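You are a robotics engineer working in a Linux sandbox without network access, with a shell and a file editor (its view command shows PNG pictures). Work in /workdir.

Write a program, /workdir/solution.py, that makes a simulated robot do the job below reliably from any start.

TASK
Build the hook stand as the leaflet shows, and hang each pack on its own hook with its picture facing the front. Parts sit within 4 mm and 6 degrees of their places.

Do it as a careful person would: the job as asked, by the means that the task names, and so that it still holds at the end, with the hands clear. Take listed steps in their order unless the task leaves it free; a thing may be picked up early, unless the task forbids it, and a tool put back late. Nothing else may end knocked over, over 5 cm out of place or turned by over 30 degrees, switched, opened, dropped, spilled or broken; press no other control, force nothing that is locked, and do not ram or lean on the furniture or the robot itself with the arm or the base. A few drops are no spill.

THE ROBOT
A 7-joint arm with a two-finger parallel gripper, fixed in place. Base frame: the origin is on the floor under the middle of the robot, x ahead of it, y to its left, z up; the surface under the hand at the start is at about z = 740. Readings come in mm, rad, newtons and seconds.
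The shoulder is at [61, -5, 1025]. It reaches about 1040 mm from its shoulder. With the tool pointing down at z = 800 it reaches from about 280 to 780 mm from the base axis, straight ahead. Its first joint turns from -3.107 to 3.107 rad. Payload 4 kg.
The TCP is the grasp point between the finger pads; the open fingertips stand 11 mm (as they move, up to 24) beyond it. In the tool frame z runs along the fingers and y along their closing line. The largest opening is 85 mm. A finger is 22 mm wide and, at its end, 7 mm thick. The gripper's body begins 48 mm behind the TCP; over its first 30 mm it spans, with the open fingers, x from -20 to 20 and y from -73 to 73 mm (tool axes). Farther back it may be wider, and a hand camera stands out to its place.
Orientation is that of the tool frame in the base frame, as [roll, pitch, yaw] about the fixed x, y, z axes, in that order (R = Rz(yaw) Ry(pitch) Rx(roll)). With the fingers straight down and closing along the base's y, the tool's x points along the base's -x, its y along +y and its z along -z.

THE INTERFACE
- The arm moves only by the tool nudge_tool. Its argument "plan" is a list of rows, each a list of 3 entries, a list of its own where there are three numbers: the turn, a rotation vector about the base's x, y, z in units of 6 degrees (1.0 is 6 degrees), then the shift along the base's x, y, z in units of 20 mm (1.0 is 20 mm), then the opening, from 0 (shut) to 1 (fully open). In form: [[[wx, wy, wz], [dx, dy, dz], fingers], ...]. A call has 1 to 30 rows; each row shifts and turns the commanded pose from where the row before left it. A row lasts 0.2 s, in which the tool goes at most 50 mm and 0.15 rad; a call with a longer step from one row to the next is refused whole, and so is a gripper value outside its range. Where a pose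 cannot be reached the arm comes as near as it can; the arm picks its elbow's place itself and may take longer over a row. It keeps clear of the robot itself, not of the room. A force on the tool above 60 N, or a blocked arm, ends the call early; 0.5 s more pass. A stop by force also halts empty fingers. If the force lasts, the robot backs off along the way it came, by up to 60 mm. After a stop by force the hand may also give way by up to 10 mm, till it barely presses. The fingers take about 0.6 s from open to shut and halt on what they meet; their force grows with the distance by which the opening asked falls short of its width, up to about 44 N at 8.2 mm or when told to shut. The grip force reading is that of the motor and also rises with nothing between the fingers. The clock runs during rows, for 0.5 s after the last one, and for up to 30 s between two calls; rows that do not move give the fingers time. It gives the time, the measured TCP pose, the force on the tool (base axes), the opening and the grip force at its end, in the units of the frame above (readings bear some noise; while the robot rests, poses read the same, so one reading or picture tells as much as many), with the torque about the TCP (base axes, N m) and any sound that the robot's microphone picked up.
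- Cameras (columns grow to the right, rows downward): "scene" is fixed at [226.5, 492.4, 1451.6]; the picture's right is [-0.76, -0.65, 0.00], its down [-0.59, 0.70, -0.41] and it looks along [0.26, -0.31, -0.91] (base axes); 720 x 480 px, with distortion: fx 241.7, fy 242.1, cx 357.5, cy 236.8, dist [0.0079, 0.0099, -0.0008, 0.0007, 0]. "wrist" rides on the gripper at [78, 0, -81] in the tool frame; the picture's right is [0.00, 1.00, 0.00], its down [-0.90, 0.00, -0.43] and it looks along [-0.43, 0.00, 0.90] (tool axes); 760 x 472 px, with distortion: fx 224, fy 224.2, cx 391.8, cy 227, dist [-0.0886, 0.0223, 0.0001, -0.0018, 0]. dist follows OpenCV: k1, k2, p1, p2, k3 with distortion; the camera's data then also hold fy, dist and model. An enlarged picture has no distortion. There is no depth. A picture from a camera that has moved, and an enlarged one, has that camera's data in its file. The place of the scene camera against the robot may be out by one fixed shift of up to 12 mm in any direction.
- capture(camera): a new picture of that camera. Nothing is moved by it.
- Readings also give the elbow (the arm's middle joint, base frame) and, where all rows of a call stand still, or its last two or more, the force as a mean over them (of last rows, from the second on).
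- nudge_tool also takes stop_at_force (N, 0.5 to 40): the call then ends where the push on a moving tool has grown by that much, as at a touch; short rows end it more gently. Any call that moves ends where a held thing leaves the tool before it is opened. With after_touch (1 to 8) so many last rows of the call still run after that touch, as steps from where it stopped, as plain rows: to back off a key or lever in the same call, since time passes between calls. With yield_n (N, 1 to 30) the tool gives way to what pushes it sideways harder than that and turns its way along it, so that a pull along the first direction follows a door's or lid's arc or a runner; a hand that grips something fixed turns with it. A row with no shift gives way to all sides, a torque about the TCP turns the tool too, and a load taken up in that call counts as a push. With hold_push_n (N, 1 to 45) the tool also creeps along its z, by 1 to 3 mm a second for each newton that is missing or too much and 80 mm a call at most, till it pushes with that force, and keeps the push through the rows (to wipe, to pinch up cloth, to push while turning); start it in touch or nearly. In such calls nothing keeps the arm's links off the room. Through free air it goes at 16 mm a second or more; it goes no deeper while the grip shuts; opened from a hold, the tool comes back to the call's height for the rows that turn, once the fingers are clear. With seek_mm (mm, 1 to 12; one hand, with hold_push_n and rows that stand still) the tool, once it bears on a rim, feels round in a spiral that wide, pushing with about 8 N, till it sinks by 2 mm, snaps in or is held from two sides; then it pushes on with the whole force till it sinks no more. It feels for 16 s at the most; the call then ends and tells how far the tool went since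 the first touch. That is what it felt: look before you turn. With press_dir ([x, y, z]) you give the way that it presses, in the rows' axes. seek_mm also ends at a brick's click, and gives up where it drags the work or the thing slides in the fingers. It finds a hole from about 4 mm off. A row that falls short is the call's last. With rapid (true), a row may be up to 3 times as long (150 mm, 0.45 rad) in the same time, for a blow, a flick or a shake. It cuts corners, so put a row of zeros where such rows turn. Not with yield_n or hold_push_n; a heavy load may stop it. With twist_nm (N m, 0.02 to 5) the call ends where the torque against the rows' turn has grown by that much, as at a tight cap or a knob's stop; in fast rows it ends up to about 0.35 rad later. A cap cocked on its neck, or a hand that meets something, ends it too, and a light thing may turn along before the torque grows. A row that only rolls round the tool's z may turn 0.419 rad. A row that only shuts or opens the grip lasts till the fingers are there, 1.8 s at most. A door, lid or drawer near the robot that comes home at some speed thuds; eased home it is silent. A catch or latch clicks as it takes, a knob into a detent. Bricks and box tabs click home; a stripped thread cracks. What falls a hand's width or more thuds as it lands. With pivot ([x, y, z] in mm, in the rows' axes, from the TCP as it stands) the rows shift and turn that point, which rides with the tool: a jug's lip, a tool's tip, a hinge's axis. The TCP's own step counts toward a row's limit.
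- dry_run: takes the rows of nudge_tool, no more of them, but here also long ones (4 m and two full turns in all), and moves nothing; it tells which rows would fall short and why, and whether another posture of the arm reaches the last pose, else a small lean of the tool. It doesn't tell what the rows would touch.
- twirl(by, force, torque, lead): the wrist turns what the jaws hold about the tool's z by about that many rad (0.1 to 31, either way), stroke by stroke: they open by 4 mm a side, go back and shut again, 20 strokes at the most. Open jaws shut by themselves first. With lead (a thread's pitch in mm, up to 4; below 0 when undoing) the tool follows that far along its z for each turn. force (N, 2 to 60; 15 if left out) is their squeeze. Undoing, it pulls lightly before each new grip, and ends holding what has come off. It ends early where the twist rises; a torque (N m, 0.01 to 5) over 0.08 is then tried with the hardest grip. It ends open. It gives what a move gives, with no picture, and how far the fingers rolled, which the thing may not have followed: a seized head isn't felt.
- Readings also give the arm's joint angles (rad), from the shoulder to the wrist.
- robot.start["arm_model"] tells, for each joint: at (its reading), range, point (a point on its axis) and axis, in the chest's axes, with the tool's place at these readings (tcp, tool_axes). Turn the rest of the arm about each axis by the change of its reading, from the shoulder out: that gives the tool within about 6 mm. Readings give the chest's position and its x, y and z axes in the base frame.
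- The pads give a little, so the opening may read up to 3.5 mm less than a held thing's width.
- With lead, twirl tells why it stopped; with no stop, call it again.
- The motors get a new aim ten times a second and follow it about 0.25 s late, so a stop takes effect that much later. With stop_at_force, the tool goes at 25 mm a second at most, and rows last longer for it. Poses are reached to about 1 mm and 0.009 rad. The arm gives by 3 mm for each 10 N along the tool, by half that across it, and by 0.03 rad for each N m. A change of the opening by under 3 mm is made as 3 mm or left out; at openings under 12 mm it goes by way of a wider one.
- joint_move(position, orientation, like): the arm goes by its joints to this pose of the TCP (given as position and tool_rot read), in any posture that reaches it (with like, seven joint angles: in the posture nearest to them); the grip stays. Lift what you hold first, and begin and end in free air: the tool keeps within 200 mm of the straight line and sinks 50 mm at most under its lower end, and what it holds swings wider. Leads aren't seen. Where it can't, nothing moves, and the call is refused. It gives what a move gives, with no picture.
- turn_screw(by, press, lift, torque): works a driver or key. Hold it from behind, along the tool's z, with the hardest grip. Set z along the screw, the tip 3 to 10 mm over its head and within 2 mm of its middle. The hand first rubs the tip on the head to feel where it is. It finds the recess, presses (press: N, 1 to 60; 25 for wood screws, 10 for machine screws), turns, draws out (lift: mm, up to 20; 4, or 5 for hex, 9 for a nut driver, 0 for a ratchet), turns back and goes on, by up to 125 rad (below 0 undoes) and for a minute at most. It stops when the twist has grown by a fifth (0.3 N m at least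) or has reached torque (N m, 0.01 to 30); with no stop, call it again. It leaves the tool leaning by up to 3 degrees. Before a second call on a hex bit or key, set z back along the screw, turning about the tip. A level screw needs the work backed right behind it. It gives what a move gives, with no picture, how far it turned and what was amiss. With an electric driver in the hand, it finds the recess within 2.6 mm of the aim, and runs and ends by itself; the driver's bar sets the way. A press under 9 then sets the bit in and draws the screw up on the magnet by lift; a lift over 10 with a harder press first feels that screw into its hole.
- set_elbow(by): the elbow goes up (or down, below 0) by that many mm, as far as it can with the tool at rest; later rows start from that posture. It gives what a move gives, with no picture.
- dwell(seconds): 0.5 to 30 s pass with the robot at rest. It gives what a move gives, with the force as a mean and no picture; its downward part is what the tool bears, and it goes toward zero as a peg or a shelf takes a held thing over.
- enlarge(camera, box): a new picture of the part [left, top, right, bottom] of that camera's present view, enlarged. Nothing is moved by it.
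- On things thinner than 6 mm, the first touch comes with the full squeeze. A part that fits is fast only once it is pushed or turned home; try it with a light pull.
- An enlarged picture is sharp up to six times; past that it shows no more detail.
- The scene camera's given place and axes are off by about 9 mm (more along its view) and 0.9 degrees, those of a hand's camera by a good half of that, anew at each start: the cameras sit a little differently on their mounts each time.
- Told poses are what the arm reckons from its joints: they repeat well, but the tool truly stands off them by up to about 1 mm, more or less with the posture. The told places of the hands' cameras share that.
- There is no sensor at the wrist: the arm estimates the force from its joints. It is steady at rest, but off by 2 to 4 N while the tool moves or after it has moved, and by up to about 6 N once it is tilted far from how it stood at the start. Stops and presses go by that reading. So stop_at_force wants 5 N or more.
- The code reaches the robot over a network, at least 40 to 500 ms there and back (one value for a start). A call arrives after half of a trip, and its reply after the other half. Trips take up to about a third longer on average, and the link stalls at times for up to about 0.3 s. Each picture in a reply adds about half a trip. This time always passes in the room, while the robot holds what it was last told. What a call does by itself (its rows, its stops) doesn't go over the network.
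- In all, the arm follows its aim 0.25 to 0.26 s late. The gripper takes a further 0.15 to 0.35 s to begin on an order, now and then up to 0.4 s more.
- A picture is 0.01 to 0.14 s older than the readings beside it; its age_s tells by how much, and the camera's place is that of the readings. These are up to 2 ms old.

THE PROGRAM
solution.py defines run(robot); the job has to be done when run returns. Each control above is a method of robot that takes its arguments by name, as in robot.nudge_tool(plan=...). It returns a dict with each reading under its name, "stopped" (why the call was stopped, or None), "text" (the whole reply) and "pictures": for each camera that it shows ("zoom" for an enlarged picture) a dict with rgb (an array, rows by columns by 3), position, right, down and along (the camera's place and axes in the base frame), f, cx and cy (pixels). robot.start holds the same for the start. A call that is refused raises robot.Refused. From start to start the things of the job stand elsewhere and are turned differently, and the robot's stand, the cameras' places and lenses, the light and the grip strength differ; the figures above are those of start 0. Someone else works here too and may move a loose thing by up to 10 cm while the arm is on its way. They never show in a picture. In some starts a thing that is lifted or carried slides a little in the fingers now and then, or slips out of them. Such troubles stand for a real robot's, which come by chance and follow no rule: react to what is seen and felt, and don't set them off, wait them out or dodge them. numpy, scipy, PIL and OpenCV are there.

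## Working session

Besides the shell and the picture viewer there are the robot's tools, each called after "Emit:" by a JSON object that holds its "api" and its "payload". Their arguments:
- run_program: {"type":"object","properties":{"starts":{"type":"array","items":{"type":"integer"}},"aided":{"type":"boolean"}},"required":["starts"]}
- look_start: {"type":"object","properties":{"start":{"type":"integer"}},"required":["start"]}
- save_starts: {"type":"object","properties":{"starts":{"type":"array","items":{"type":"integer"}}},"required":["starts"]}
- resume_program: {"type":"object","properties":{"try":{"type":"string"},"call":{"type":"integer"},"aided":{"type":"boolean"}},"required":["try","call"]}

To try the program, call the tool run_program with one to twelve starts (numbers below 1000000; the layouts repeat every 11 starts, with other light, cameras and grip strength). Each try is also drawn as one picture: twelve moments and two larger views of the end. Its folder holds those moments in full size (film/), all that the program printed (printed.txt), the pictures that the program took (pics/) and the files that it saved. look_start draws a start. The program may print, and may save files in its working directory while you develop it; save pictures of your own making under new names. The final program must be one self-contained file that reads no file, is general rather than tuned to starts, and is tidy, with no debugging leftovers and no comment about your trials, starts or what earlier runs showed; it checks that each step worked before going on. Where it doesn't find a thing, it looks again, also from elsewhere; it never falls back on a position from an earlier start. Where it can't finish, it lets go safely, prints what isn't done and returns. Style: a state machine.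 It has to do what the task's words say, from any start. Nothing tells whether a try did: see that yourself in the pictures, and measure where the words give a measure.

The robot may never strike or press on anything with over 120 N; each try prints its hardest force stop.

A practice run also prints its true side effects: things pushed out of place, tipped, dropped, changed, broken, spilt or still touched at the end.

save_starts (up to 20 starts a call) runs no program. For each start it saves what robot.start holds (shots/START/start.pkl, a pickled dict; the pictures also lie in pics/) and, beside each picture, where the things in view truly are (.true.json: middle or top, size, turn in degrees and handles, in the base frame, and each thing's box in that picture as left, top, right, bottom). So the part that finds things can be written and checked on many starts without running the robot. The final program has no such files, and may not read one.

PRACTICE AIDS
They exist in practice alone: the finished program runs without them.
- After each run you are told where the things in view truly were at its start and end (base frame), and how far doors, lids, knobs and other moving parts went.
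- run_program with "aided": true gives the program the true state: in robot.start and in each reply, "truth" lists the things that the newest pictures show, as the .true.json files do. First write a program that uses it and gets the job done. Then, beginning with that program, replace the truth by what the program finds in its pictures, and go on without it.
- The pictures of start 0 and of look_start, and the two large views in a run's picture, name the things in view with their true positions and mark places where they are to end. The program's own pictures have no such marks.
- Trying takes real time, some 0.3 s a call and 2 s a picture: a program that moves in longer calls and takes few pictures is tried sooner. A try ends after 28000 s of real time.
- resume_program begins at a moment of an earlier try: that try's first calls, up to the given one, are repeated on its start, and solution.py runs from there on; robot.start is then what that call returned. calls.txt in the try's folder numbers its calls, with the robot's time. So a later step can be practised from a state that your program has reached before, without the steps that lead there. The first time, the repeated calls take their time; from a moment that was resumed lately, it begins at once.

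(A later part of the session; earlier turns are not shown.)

```bash
cd /workdir; for r in 038_start75 038_start76 038_start78; do python3 dev/brief.py $r | grep -v cpu | cut -c1-170; done; grep -h -A2 "^ m[0-9]* crossbar" runs/038_start7[568]/log.txt | grep -v '^   #' | head -0; for r in 75 76 77 78; do awk '/^INSERT hook/{f=1} /^RELEASE/{f=0} f&&/^ m/&&/foot|crossbar/{print; getline; print}' runs/038_start$r/log.txt | cut -c1-100 | paste - - | tr -s ' ' | cut -c1-150; done
```

```text
===== 038_start75
[CARRY hook 3]  #118 t336 nudge n27 gNone p[435.4 538.9 973.2] F[ 0.3 -0.6 -0.5] w21.7 f0.0 dq0.09 e35 heard: thud
[CARRY hook 3] PRINT FORCED hook 3 at 0.87 from [411.5 520.3 951.5]
[CARRY hook 3] PRINT CARRY: the hook 3 has left the fingers
[SEEK hook 3]  seek46 hook 3 spot [317.5 367.8 748. ] n3 None [([473.0, 355.0, 771.0], 1)]
[SEEK hook 3]  seek47 hook 3 spot [442.4 307. 748. ] n3 None [([473.0, 355.0, 771.0], 1)]
[SEEK hook 3]  seek48 hook 3 spot [431.8 475.4 760. ] n3 r0.81 at [430.2 474.4 788.4] tilt 90 [([430.0, 475.0, 789.0], 90)]
[CHOOSE crossbar]  plan hook 3 slot None lean 90 cost 120.0 w19 open 41/41 spot [247. 497.1 762.3] up [ 0. -0.6 0.8]
[SET_DOWN hook 3]  m57 hook 3 r0.81 v193 f745 d[-0.2 1.8 -0.7] [-2.5 -0.1 0.3] err[-3.4 2.3 -0.3] tilt 41.4/37 yaw 66/66
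[VERIFY hook 3]  m58 hook 3 r0.66 v232 f958 d[0.4 3.9 3.2] [-0. 0.1 -0.2] err[-2.7 1.5 -2.2] tilt 39.0/47 yaw 66/65
[APPROACH hook 3]  m80 hook 3 r0.59 v259 f748 d[ 0. -3.8 -3.1] [-0. 0.2 -0.3] err[ 1.6 -0.7 -2.2] tilt 39.0/47 yaw 65/65
[APPROACH hook 3] PRINT APPROACH: the hook 3 is not where it was
[SEEK hook 3]  seek81 hook 3 spot [446.8 305.6 748. ] n3 None [([276.0, 484.0, 771.0], 47)]
[SEEK hook 3]  seek82 hook 3 spot [265.5 489.2 748. ] n3 r0.82 at [275.1 484.6 770.1] tilt 47 [([276.0, 484.0, 771.0], 47)]
[INSERT purple pack]  m121 purple pack r0.68 v210 f686 d[ 0. -0.1 -0.1] [-0. -0. 0.] err[-0.5 -1.2 -1.3] tilt 0.3/1 yaw -45/-45
[VERIFY purple pack]  m122 purple pack r0.70 v188 f985 d[-0.6 8. -1.2] [ 3.8 0.5 -0.2] err[ 1.2 2. -0.5] tilt 3.8/1 yaw -45/-45
[REVIEW purple pack]  m136 blue pack r0.83 v389 f704 d[0.9 5.5 1.6] [ 1. -0.1 -0.2] err[0.3 0.5 0.9] tilt 2.1/1 yaw -45/-45
[PARK] PRINT The stand is complete.
END ba(-72,1,96 y0 t1) cr(0,34,155 y0 t3) dr(71,4,96 y0 t1) ja(-1,1,96 y0 t1) lo(-71,4,147 y0 t5) lo(1,4,147 y0 t5) lo(73,4,147 y0 t5) sq(-115,35,87 y0 t0) sq(115,35,87 y
===== 038_start76
[CARRY post 1]  #22 t54 nudge n11 gNone p[ 512.1 296.7 1077.3] F[-0.4 -1.5 -1.5] w23.2 f0.1 dq0.08 e44 heard: thud
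[CARRY post 1] PRINT FORCED post 1 at 0.16 from [ 512.5 297.1 1010.1]
[CARRY post 1] PRINT CARRY: the post 1 has left the fingers
[SEEK post 1]  seek4 post 1 spot [523.3 280.1 775. ] n3 r0.87 at [517. 282.1 823.8] tilt 0 [([517.0, 281.0, 823.0], 0)]
[CARRY hook 1]  #150 t375 nudge n13 gNone p[487.5 267.7 973. ] F[-0.7 -1.7 0.7] w22.0 f0.0 dq0.05 e88 heard: thud
[CARRY hook 1] PRINT FORCED hook 1 at 0.26 from [462. 282.3 951.3]
[CARRY hook 1] PRINT CARRY: the hook 1 has left the fingers
[SEEK hook 1]  seek57 hook 1 spot [455.5 313.9 748. ] n3 r0.80 at [469. 323. 770.3] tilt 46 [([469.0, 323.0, 771.0], 47)]
[CHOOSE hook 2]  plan hook 1 slot None lean 45 cost 45.0 w26 open 34/48 spot [276.1 326.3 772.7] up [0. 0.1 1. ]
[SET_DOWN hook 1]  m64 hook 1 r0.86 v230 f687 d[ 0. 0.9 -0.1] [-2.8 0. 0.1] err[-2.7 1.1 1.3] tilt 2.2/5 yaw 83/83
[INSERT purple pack]  m97 purple pack r0.66 v200 f654 d[0. 0. 0.6] [-0.3 0. -0.1] err[ 0.2 -0. -0.4] tilt 0.5/1 yaw -42/-42
[INSERT blue pack]  m107 blue pack r0.69 v189 f650 d[ 0.2 -0.8 -1.8] [-0.3 -0.1 0.1] err[-0.9 -0.6 -2.8] tilt 0.2/1 yaw -41/-41
[PARK] PRINT The stand is complete.
END ba(-72,1,96 y0 t1) cr(-0,35,155 y0 t3) dr(71,2,96 y0 t1) ja(-1,4,96 y0 t1) lo(-1,4,147 y0 t5) lo(-73,3,147 y0 t5) lo(71,5,147 y0 t5) sq(-115,34,87 y0 t0) sq(114,36,87
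===== 038_start78
[CARRY post 1]  #51 t131 nudge n29 gNone p[ 394.4 550.3 1078.7] F[1.2 0.6 1.6] w22.8 f0.0 dq0.39 e6 heard: thud
[CARRY post 1] PRINT FORCED post 1 at 0.65 from [ 394.6 549. 1010.1]
[CARRY post 1] PRINT CARRY: the post 1 has left the fingers
[SEEK post 1]  seek13 post 1 spot [427.3 534. 840. ] n3 r0.89 at [426.5 532.6 826.1] tilt 0 [([426.0, 532.0, 826.0], 0)]
[CARRY crossbar] PRINT FORCED crossbar at 0.12 from [319.6 449.6 873.4]
[CARRY crossbar] PRINT CARRY: the crossbar has left the fingers
[SEEK crossbar]  seek40 crossbar spot [324.9 416.5 748. ] n3 r0.89 at [303.1 430.1 751.8] tilt 0 [([303.0, 429.0, 752.0], 0)]
[GRIP hook 2]  m65 hook 2 r0.67 v249 f968 d[-0. 0.3 -0.9] [ 0.1 -0.8 0. ] err[-0.4 -1.1 -0.6] tilt 1.0/1 yaw -157/-157
[INSERT purple pack]  m105 purple pack r0.62 v220 f711 d[-0.2 -0.9 -2.4] [0.9 0. 0. ] err[-1.6 -2.1 -4. ] tilt 0.7/1 yaw -35/-35
[INSERT blue pack]  m116 blue pack r0.61 v249 f716 d[0.3 0.3 0.8] [-0.2 -0.1 0.1] err[-0.9 -0.7 -1.7] tilt 0.4/1 yaw -35/-35
[PARK] PRINT The stand is complete.
END ba(-71,4,96 y0 t1) cr(0,34,155 y0 t3) dr(71,5,96 y0 t1) ja(-0,4,96 y1 t1) lo(-72,3,147 y0 t5) lo(1,3,147 y0 t5) lo(72,4,147 y0 t5) sq(-115,34,87 y0 t0) sq(115,35,87 y
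 m64 foot r0.85 v1582 f488 d[-0.4 -0.2 -0. ] [ 0. -0. 0.1] at[356.4 576.3 761. ]	 err[-0.6 0.3 -0. ] tilt 0.0/0 yaw -45/-45
 m65 crossbar r0.94 v420 f406 d[0.6 0.2 0. ] [-0. 0. 0.] at[381.6 600.9 894.6]	 err[-0.4 -0.1 0.6] tilt 0.0/0 yaw -45/135
 m74 foot r0.92 v1900 f374 d[-0.1 0. -0. ] [-0. 0. -0.] at[356.9 576.1 761. ]	 err[-0.1 0.1 -0. ] tilt 0.0/0 yaw -45/-45
 m75 crossbar r0.91 v388 f268 d[0.6 0.1 0. ] [0. 0. 0.1] at[382. 600.6 894.6]	 err[-0. -0.4 0.6] tilt 0.0/0 yaw -45/135
 m93 foot r0.92 v2144 f510 d[-0.1 0.5 0. ] [-0. 0. -0.1] at[357.6 576.1 761. ]	 err[ 0.6 0.1 -0. ] tilt 0.0/0 yaw -45/-45
 m94 crossbar r0.90 v491 f403 d[ 0.2 -0.6 0. ] [0. 0. 0.1] at[381.9 600.4 894.6]	 err[-0.1 -0.6 0.6] tilt 0.0/0 yaw -45/135
 m41 foot r0.89 v1512 f483 d[ 0.7 -0.1 0. ] [ 0. -0. 0.1] at[324.5 491.7 761. ]	 err[ 0.5 0.7 -0. ] tilt 0.0/0 yaw -41/-42
 m42 crossbar r0.91 v542 f359 d[-0.8 -0.3 -0. ] [ 0. -0. 0.] at[346.8 518.2 894.6]	 err[-0.2 1.2 0.6] tilt 0.0/0 yaw -41/-41
 m50 foot r0.86 v1737 f399 d[ 0. 0.4 -0. ] [-0. -0. -0.2] at[324. 492.2 761. ]	 err[-0. 1.2 -0. ] tilt 0.0/0 yaw -42/-42
 m51 crossbar r0.90 v595 f250 d[-0.2 -0.5 0. ] [0. 0. 0.1] at[346.7 518.2 894.6]	 err[-0.3 1.2 0.6] tilt 0.0/0 yaw -41/-41
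 m70 foot r0.95 v1918 f372 d[ 0.4 0.4 -0. ] [-0. -0. -0.] at[324.1 491.9 761. ]	 err[ 0.1 0.9 -0. ] tilt 0.0/0 yaw -41/-42
 m71 crossbar r0.88 v395 f290 d[-0.1 -0.6 0. ] [-0. -0. 0.1] at[346.8 517.8 894.6]	 err[-0.2 0.8 0.6] tilt 0.0/0 yaw -41/-41
 m63 foot r0.97 v1799 f394 d[ 0.4 0.2 -0. ] [ 0. -0. -0.] at[270.1 476.4 761. ]	 err[ 0.1 -0.6 0. ] tilt 0.0/0 yaw -41/-41
 m64 crossbar r0.92 v347 f213 d[ 0.1 0.2 -0. ] [ 0. -0. 0.3] at[293.1 503. 894.6]	 err[0.1 0. 0.6] tilt 0.0/0 yaw -40/140
 m72 foot r0.88 v1719 f414 d[ 0. -0.1 0. ] [ 0. -0. -0.3] at[270.3 476.3 761. ]	 err[ 0.3 -0.7 0. ] tilt 0.0/0 yaw -41/-41
 m73 crossbar r0.88 v610 f266 d[-0.1 0.1 -0. ] [ 0. -0. 0.2] at[293.1 503. 894.6]	 err[ 0.1 -0. 0.6] tilt 0.0/0 yaw -40/140
 m81 foot r0.96 v1970 f366 d[-0.1 0.2 -0. ] [ 0. 0. -0.2] at[270.4 476.6 761. ]	 err[ 0.4 -0.4 -0. ] tilt 0.0/0 yaw -41/-41
 m82 crossbar r0.89 v428 f292 d[ 0.4 -0.3 0. ] [ 0. -0. 0.3] at[293.4 502.7 894.6]	 err[ 0.4 -0.3 0.6] tilt 0.0/0 yaw -40/140
 m58 foot r0.91 v1781 f415 d[-0.9 -0.4 0. ] [ 0. -0. 0.] at[404.3 513.2 761. ]	 err[-0.7 0.2 -0. ] tilt 0.0/0 yaw -35/-35
 m59 crossbar r0.89 v673 f264 d[ 0.5 0.3 -0. ] [-0. 0. -0.1] at[424.8 541.9 894.6]	 err[-0.2 -0.1 0.6] tilt 0.0/0 yaw -35/-35
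 m68 foot r0.95 v1945 f372 d[ 0.2 0.1 -0. ] [0. 0. 0.2] at[405. 513.2 761. ]	 err[-0. 0.2 0. ] tilt 0.0/0 yaw -35/-35
 m69 crossbar r0.89 v432 f299 d[ 0.3 0.3 -0. ] [ 0. 0. -0.1] at[425.4 542.1 894.6]	 err[0.4 0.1 0.6] tilt 0.0/0 yaw -35/-35
 m79 foot r0.90 v1291 f487 d[ 0. -0.4 0. ] [0. 0. 0.] at[405.2 513. 761. ]	 err[ 0.2 -0. -0. ] tilt 0.0/0 yaw -35/-35
 m80 crossbar r0.93 v269 f335 d[-0.4 0. -0. ] [ 0. 0. -0.2] at[424.9 542. 894.6]	 err[-0.1 -0. 0.6] tilt 0.0/0 yaw -35/-35
```

```bash
cd /workdir && ls && wc -l src/*.py && cat dev/mk.sh && ls tries 2>/dev/null | tail -5
```

```text
__pycache__
dev
pics
runs
shots
solution.py
src
start0
v
   109 src/a_poses.py
   208 src/b_shapes.py
   125 src/c_arm.py
   373 src/d_vision.py
   162 src/d_wseek.py
   350 src/e_parts.py
   526 src/f_planner.py
   673 src/g_job.py
  2526 total
#!/bin/bash
cd /workdir; cat src/*.py dev/wrap.py | sed "s/__FORCED__/${1:-0}/; s/__INSERT__/${2:-0}/" > solution.py; python3 -m py_compile solution.py; awk 'length>100{print FILENAME": "FNR}' src/*.py
```

```bash
cd /workdir && cat src/a_poses.py src/b_shapes.py src/c_arm.py
```

```text
"""Builds the hook stand from its parts and hangs the three packs on it.

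The hand camera is calibrated on the fingers.  Every part is then measured by
fitting its outline to pictures: where it lies, how it sits in the fingers, and where
it has come to rest.  Lengths are in mm and poses are 4x4 matrices in the base frame.
"""
import collections
import contextlib
import dataclasses
import enum
import functools
import itertools
import math

import cv2
import numpy as np
from scipy.optimize import least_squares
from scipy.spatial.transform import Rotation

TABLE_Z = 740.0
FULL_OPENING = 85.0
X_AXIS, Y_AXIS, Z_AXIS = np.eye(3)


class Trouble(Exception):
    """A step did not go as planned."""


class Moved(Trouble):
    """A thing is no longer where it was seen."""


# ----------------------------------------------------------------------------- poses

def shift(x=0.0, y=0.0, z=0.0):
    pose = np.eye(4)
    pose[:3, 3] = x, y, z
    return pose


def twist(step):
    """The pose made of the shift step[:3] and the rotation vector step[3:] (rad)."""
    pose = shift(*step[:3])
    pose[:3, :3] = cv2.Rodrigues(np.array(step[3:], float))[0]
    return pose


def turn(axis, degrees):
    return twist([0, 0, 0, *(math.radians(degrees) * np.asarray(axis))])


def inverse(pose):
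    back = np.eye(4)
    back[:3, :3] = pose[:3, :3].T
    back[:3, 3] = -pose[:3, :3].T @ pose[:3, 3]
    return back


def carry(pose, points):
    return np.asarray(points, float) @ pose[:3, :3].T + pose[:3, 3]


def heading(pose):
    """Direction of a pose's x axis seen from above, in degrees."""
    return math.degrees(math.atan2(pose[1, 0], pose[0, 0]))


def laid_flat(pose):
    return shift(*pose[:2, 3], TABLE_Z) @ turn(Z_AXIS, heading(pose))


def rotation_between(a, b):
    """The rotation vector, in the outer frame, that turns pose a into pose b."""
    return Rotation.from_matrix(b[:3, :3] @ a[:3, :3].T).as_rotvec()


def gap(a, b):
    """Distance (mm) and angle (degrees) between two poses."""
    cosine = (np.sum(a[:3, :3] * b[:3, :3]) - 1) / 2
    return np.linalg.norm(a[:3, 3] - b[:3, 3]), math.degrees(math.acos(np.clip(cosine, -1, 1)))


def blend(a, b, share):
    pose = twist([0, 0, 0, *(share * rotation_between(a, b))]) @ a
    pose[:3, 3] = a[:3, 3] + share * (b[:3, 3] - a[:3, 3])
    return pose


def subdivide(poses, step, angle):
    """The poses after the first, with more put in so that no step is too long."""
    dense = []
    for a, b in zip(poses, poses[1:]):
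        distance, turned = gap(a, b)
        count = max(1, math.ceil(max(distance / step, turned / angle)))
        dense += [blend(a, b, (i + 1) / count) for i in range(count)]
    return dense


def unit(vectors):
    return vectors / np.maximum(np.linalg.norm(vectors, axis=-1, keepdims=True), 1e-9)


def grid(*axes):
    return np.array(list(itertools.product(*axes)), float)


def span(reach, step):
    count = int(round(reach / step))
    return np.arange(-count, count + 1) * step


# ---------------------------------------------------------------------------- shapes

def box_distance(points, boxes):
    """Distance from each point to the nearest box; below zero inside a box."""
    (low, high), points = boxes.T[..., None].copy(), points.T[:, None].copy()
    beyond = np.maximum(low - points, points - high)
    outside = np.sqrt((np.maximum(beyond, 0) ** 2).sum(0))
    return (outside + np.minimum(beyond.max(0), 0)).min(0)


def ring(x0, x1, y0, y1, z):
    return [(x0, y0, z), (x1, y0, z), (x1, y1, z), (x0, y1, z), (x0, y0, z)]


def both_sides(boxes, axis):
    """The boxes and their mirror images across this axis."""
    boxes = np.array(boxes, float).reshape(-1, 3, 2)
    mirrored = boxes.copy()
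    mirrored[:, axis] = -boxes[:, axis, ::-1]
    return np.vstack([boxes, mirrored]).reshape(-1, 6).tolist()


class Shape:
    """Boxes (x0, x1, y0, y1, z0, z1) and lines that are sampled along their length.

    A line is an edge, a round wire or the border of something printed.
    """

    EDGE, WIRE, PRINT = range(3)

    def __init__(self, boxes, lines=(), wires=(), prints=(), creases=True, spacing=2.0):
        self.boxes = np.array(boxes, float).reshape(-1, 3, 2)
        self.spacing = spacing
        rows = [self._creases()] if creases else []
        for paths, sort in ((lines, self.EDGE), (wires, self.WIRE), (prints, self.PRINT)):
            rows += [self._samples(a, b, sort) for path in paths for a, b in zip(path, path[1:])]
        rows = np.vstack(rows)
        self.points, self.tangents = rows[:, :3], rows[:, 3:6]
        self.on_wire, self.printed = rows[:, 6] == self.WIRE, rows[:, 6] == self.PRINT
        self.corners = grid(*zip(self.points.min(0), self.points.max(0)))
        self.middle = self.corners.mean(0)
        self.radius = np.linalg.norm(self.corners[0] - self.middle)
        self.core = np.average(self.boxes.mean(2), 0, np.ptp(self.boxes, axis=2).prod(1))

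    def _samples(self, a, b, sort=EDGE):
        a, b = np.array(a, float), np.array(b, float)
        count = max(1, round(np.linalg.norm(b - a) / self.spacing))
        points = a + np.outer((np.arange(count) + 0.5) / count, b - a)
        return np.hstack([points, np.tile([*unit(b - a), sort], (count, 1))])

    def _creases(self):
        """Samples of those box edges that are edges of the whole solid."""
        rows = []
        for box in self.boxes:
            for a, b in itertools.combinations(grid(*box), 2):
                if np.count_nonzero(a - b) == 1:
                    samples = self._samples(a, b)
                    quarters = grid(*[[0] if along else [-0.1, 0.1] for along in a - b])
                    filled = sum(box_distance(samples[:, :3] + quarter, self.boxes) < 0
                                 for quarter in quarters)
                    rows.append(samples[filled % 2 == 1])
        return np.vstack(rows)


class Body:
    """A shape at a pose."""

    def __init__(self, shape, pose):
        self.shape, self.pose = shape, pose

    @property
    def middle(self):
        return carry(self.pose, self.shape.middle)

    @property
    def corners(self):
        return carry(self.pose, self.shape.corners)

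    @property
    def lowest(self):
        return (self.shape.points @ self.pose[2, :3]).min() + self.pose[2, 3]

    @property
    def highest(self):
        return (self.shape.points @ self.pose[2, :3]).max() + self.pose[2, 3]

    def distance_to(self, other):
        """How far the corners are, at most, from those of a body of the same shape."""
        return np.linalg.norm(self.corners - other.corners, axis=1).max()

    def blocks(self, eye, points, beyond=0.0):
        """Which of the points this body hides with what lies `beyond` this far from the eye."""
        back = inverse(self.pose)
        near = beyond / np.linalg.norm(points - eye, axis=1)
        eye = carry(back, eye)
        slope = 1 / (carry(back, points) - eye + 1e-9).T[:, None].copy()
        low, high = (self.shape.boxes + [0.2, -0.2] - eye[:, None]).T[..., None].copy() * slope
        enter, leave = np.minimum(low, high).max(0), np.maximum(low, high).min(0)
        return ((near < enter) & (enter < leave) & (enter < 1)).any(0)

    def clearance(self, other, enough=30.0):
        """The gap to another body, told up to `enough`."""
        least = enough
        if math.dist(self.middle, other.middle) > self.shape.radius + other.shape.radius + least:
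            return least
        for a, b in ((self, other), (other, self)):
            relative = inverse(b.pose) @ a.pose
            corners, boxes = carry(relative, a.shape.corners), b.shape.boxes
            boxes = boxes[((boxes[..., 0] < corners.max(0) + abs(least))
                           & (boxes[..., 1] > corners.min(0) - abs(least))).all(1)]
            if not len(boxes):
                continue
            bounds = np.dstack([boxes[..., 0].min(0), boxes[..., 1].max(0)])
            points = carry(relative, a.shape.points)
            points = points[box_distance(points, bounds) < least]
            if len(points):
                least = min(least, box_distance(points, boxes).min())
        return least


def fingertip(opening):
    """How far the fingertips stand beyond the TCP."""
    return math.sqrt(57.5 ** 2 - (opening / 2 - 5.5) ** 2) - 33


@functools.lru_cache(maxsize=None)
def hand_shape(opening):
    half, tip = opening / 2, fingertip(opening)
    finger = [(-11, 11, half, half + 7.5, tip - 37.5, tip),
              (-9, 9, half + 7, half + 13, tip - 38, tip - 17),
              (-13.5, 13.5, half + 2, half + 19, tip - 46, tip - 36),
              (-13.5, 13.5, half + 19, half + 25, tip - 46, tip - 41),
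              (-13.5, 13.5, half + 2, half + 31, tip - 57, tip - 45.5)]
    for share in np.linspace(0, 1, 5):
        y, z = 13.2 + share * (half - 5.5), -77.5 + share * (tip + 33)
        finger.append((-19.5, 19.5, y - 5.5, y + 5.5, z - 6, z + 6))
        y, z = 62 + share * (half - 37), -87 + share * (tip + 34)
        finger.append((-13.5, 13.5, y - 7, y + 7, z - 8, z + 6))
    body = [(-37.5, 37.5, -37.5, 37.5, -150, -63), (-47, 47, -47, 47, -350, -150),
            (-62, -37, -18, 18, -135, -95), (40, 85, -46, 46, -175, -140),
            (37, 68, -13, 13, -125, -95), (68, 101, -13, 13, -110, -75)]
    return Shape(both_sides(finger, 1) + body, spacing=5.0)


def hand_at(tool, opening):
    return Body(hand_shape(round(opening)), tool)


def pads_shape():
    """The lines of the open finger pads that the hand camera sees against any background."""
    half, tip, lines = FULL_OPENING / 2 + 0.1, fingertip(FULL_OPENING + 0.2), []
    near, base = tip - 5, tip - 37.35
    for side in (-1, 1):
        face, rubber, back = side * half, side * (half + 1.6), side * (half + 6.65)
        lines += [[(10.9, back, near), (10.9, back, base), (10.9, rubber, base),
                   (10.9, rubber, near)], [(-7, face, tip), (7, face, tip)],
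                  [(-10.9, face, near), (-10.9, face, base), (-10.9, rubber, base)]]
    return Shape(both_sides([(-10.9, 10.9, half, half + 6.65, base, tip)], 1), lines=lines,
                 creases=False, spacing=1.0)


def post_shape():
    levels = [ring(-r, r, -r, r, z) for r, z in ((5, -75), (7.5, -71), (7.5, 71), (5, 75))]
    return Shape([(-7.5, 7.5, -7.5, 7.5, -71, 71), (-5, 5, -5, 5, -75, 75)],
                 lines=levels + list(zip(*levels))[:4], creases=False)


def bar_shape():
    """A web with slanted teeth between the notches, and a cap at each end."""
    teeth = [(14, 21), (15.8, 25.2), (56.2, 25.2), (58, 21),
             (86, 21), (87.8, 25.2), (101.2, 25.2), (103, 21)]
    teeth = [(-x, z) for x, z in teeth[::-1]] + teeth
    lines = [[(x, -4, z), (x, 4, z)] for x, z in teeth]
    for side in (-1, 1):
        cap = [ring(side * 103.1, side * 127, -11.9, 11.9, z) for z in (0, 25)]
        lines += [[(x, side * 4, z) for x, z in teeth], [(-103, side * 4, 1), (103, side * 4, 1)],
                  *cap, *list(zip(*cap))[:4]]
    return Shape([(-103, 103, -4, 4, 1, 21)] + both_sides(
        [(103.1, 127, -11.9, 11.9, 0, 25), (15.8, 56.2, -4, 4, 21, 25.2),
         (87.8, 101.2, -4, 4, 21, 25.2)], 0), lines=lines, creases=False)


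def leaflet_shape():
    """A leaning sheet whose lower edge lies along x, with steps of boxes under it."""
    steps = [(-210, 210, 0.53 * z + 1, 193, z - 12, z) for z in range(12, 265, 12)]
    sheet = [(-210, 0, 0), (210, 0, 0), (210, 140, 264), (-210, 140, 264), (-210, 0, 0)]
    return Shape(steps, lines=[sheet], creases=False, spacing=5.0)


# The front of every part faces its own -y.
FOOT = Shape([(-130, 130, -55, 55, 0, 10)] + both_sides(
    [(103, 127, 23, 27, 10, 42), (103, 127, 43, 47, 10, 42),
     (103, 107, 27, 43, 10, 42), (123, 127, 27, 43, 10, 42)], 0),
    prints=[ring(-100.8, 100.8, -50.5, -21.8, 10.2)])
PADS = pads_shape()
POST = post_shape()
BAR = bar_shape()
HOOK = Shape([(-13, 13, -6.8, 6.8, -3, 0), (-13, 13, -6.8, -4.4, -32.2, -3),
              (-13, 13, 4.4, 6.8, -23, -3)],
             wires=[[(-8, -7, -26), (-8, -60, -26), (-8, -65, -23.1), (-6.5, -67.5, -22.5),
                     (6.5, -67.5, -22.5), (8, -65, -23.1), (8, -60, -26), (8, -7, -26)]])
PACK = Shape([(-22.8, 22.8, -10.9, 10.9, 0, 74.6), (-23, 23, -0.9, 0.9, 74.6, 83.8),
              (-23, 23, -0.9, 0.9, 94, 104)] + both_sides([(14, 23, -0.9, 0.9, 83.8, 94)], 0))
BLOCK = Shape([(-132.5, 132.5, -32.5, 32.5, 0, 8.5), (-132.5, -41.5, -32.5, 32.5, 8.5, 31),
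               (-37, 127, 13.5, 21.5, 8.5, 45)])
LEAFLET = leaflet_shape()

# ------------------------------------------------------------------------------- arm

SHOULDER = np.array([60.0, 0.0, 1025.0])
UPPER_ARM, FOREARM, WRIST_TO_TCP = 420.8, 314.3, 309.5
FULL_STRETCH, WRIST_BEND = 727.0, 1.97
LEFTMOST, LEFTMOST_HIGH = 110, 84  # bearings beyond which the robot's own mast is in the way
POINT_DOWN = turn(Y_AXIS, 180)


def bearing(point):
    """Direction of a point from the arm's first axis, in degrees."""
    return math.degrees(math.atan2(point[1] - SHOULDER[1], point[0] - SHOULDER[0]))


def radius_of(point):
    return math.hypot(point[0] - SHOULDER[0], point[1] - SHOULDER[1])


def outward(pose):
    """The level direction that leads from the first axis to the pose."""
    return unit(pose[:2, 3] - SHOULDER[:2])


def around(direction, radius, z):
    """The pose at this bearing and radius from the first axis, x pointing outward."""
    return shift(*SHOULDER[:2]) @ turn(Z_AXIS, direction) @ shift(radius, 0, z)


def posture(tool):
    """Joint angles with the elbow up, and how far the wrist is from the shoulder."""
    wrist = tool[:3, 3] - WRIST_TO_TCP * tool[:3, 2] - SHOULDER
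    stretch = np.linalg.norm(wrist)
    cosine = (stretch ** 2 - UPPER_ARM ** 2 - FOREARM ** 2) / (2 * UPPER_ARM * FOREARM)
    q1 = math.atan2(wrist[1], wrist[0])
    q4 = math.acos(np.clip(cosine, -1, 1))
    q2 = math.acos(wrist[2] / stretch) - math.atan2(
        FOREARM * math.sin(q4), UPPER_ARM + FOREARM * math.cos(q4))
    hand = (twist([0, 0, 0, 0, -q2 - q4, 0]) @ twist([0, 0, 0, 0, 0, -q1]) @ tool)[:3, :3]
    q5 = -math.atan2(hand[1, 2], hand[0, 2])
    q6 = math.acos(np.clip(hand[2, 2], -1, 1))
    q7 = math.atan2(hand[2, 1], hand[2, 0])
    return np.array([q1, q2, 0.0, q4, q5, q6, q7]), stretch


def tool_at(q):
    """The inverse of posture."""
    arm = twist([*SHOULDER, 0, 0, q[0]]) @ twist([0, 0, 0, 0, q[1], 0]) @ shift(z=UPPER_ARM)
    arm = arm @ twist([0, 0, 0, 0, q[3], 0]) @ shift(z=FOREARM) @ twist([0, 0, 0, 0, 0, -q[4]])
    return arm @ twist([0, 0, 0, 0, q[5], 0]) @ twist([0, 0, WRIST_TO_TCP, 0, 0, math.pi - q[6]])


def ease(tool):
    """How far a pose is inside the arm's limits, in mm or in half degrees."""
    q, stretch = posture(tool)
    spare = min(2.45 - q[3], 2.3 - abs(q[4]), q[5] - 0.3, WRIST_BEND - q[5], 2.92 - abs(q[6]))
    return min(FULL_STRETCH - stretch, 2 * math.degrees(spare), 2 * (LEFTMOST - math.degrees(q[0])))


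class Arm:
    """Moves the tool through poses and keeps track of the commanded pose."""

    def __init__(self, robot):
        self.robot = robot
        self._read(robot.start)
        self.aim = self.pose.copy()
        self.opening = min(self.width, FULL_OPENING)

    def _read(self, reply):
        self.pose = shift(*reply["position"])
        self.pose[:3, :3] = Rotation.from_euler("xyz", reply["tool_rot"]).as_matrix()
        self.width = reply["grip_width"]
        self.squeeze = reply["finger_force"]
        self.force = np.array(reply["force"])
        self.joints = np.array(reply["joint angles"])

    @property
    def hand(self):
        return hand_at(self.pose, min(self.width, FULL_OPENING))

    @property
    def askew(self):
        """Whether the joints have drifted far from the posture with the elbow up."""
        return np.abs(self.joints - posture(self.pose)[0]).max() > 0.9

    def _row(self, a, b):
        return [(rotation_between(a, b) / math.radians(6)).tolist(),
                ((b[:3, 3] - a[:3, 3]) / 20).tolist(), self.opening / FULL_OPENING]

    def move(self, poses, step=35.0, guard=None, settle=2):
        """Goes through the poses.  Returns False where it was stopped on the way."""
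        dense = subdivide([self.aim, *poses], step, min(7.5, step * 0.4))
        dense += [dense[-1]] * settle
        options = {"stop_at_force": guard} if guard else {}
        for first in range(0, len(dense), 30):
            chunk = [self.aim] + dense[first:first + 30]
            reply = self.robot.nudge_tool(
                plan=[self._row(a, b) for a, b in zip(chunk, chunk[1:])], **options)
            self._read(reply)
            self.aim = chunk[-1]
            distance, angle = gap(self.aim, self.pose)
            if reply["stopped"] or distance > 12 or angle > 4:
                self.aim = self.pose.copy()
                return False
        if not guard:
            self.aim = blend(self.aim, self.pose, 1.0 if distance > 2 or angle > 0.8 else 0.25)
        return True

    def set_opening(self, opening):
        self.opening = float(np.clip(opening, 0, FULL_OPENING))
        self._read(self.robot.nudge_tool(plan=[self._row(self.aim, self.aim)] * 2))

    def raise_elbow(self):
        self._read(self.robot.set_elbow(by=250))
        self.aim = self.pose.copy()

    def unwind(self, tool):
        """Goes by the joints to this pose, with the elbow up, if there is such a way."""
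        with contextlib.suppress(self.robot.Refused):
            self._read(self.robot.joint_move(
                position=tool[:3, 3].tolist(),
                orientation=Rotation.from_matrix(tool[:3, :3]).as_euler("xyz").tolist(),
                like=posture(tool)[0].tolist()))
            self.aim = self.pose.copy()
```

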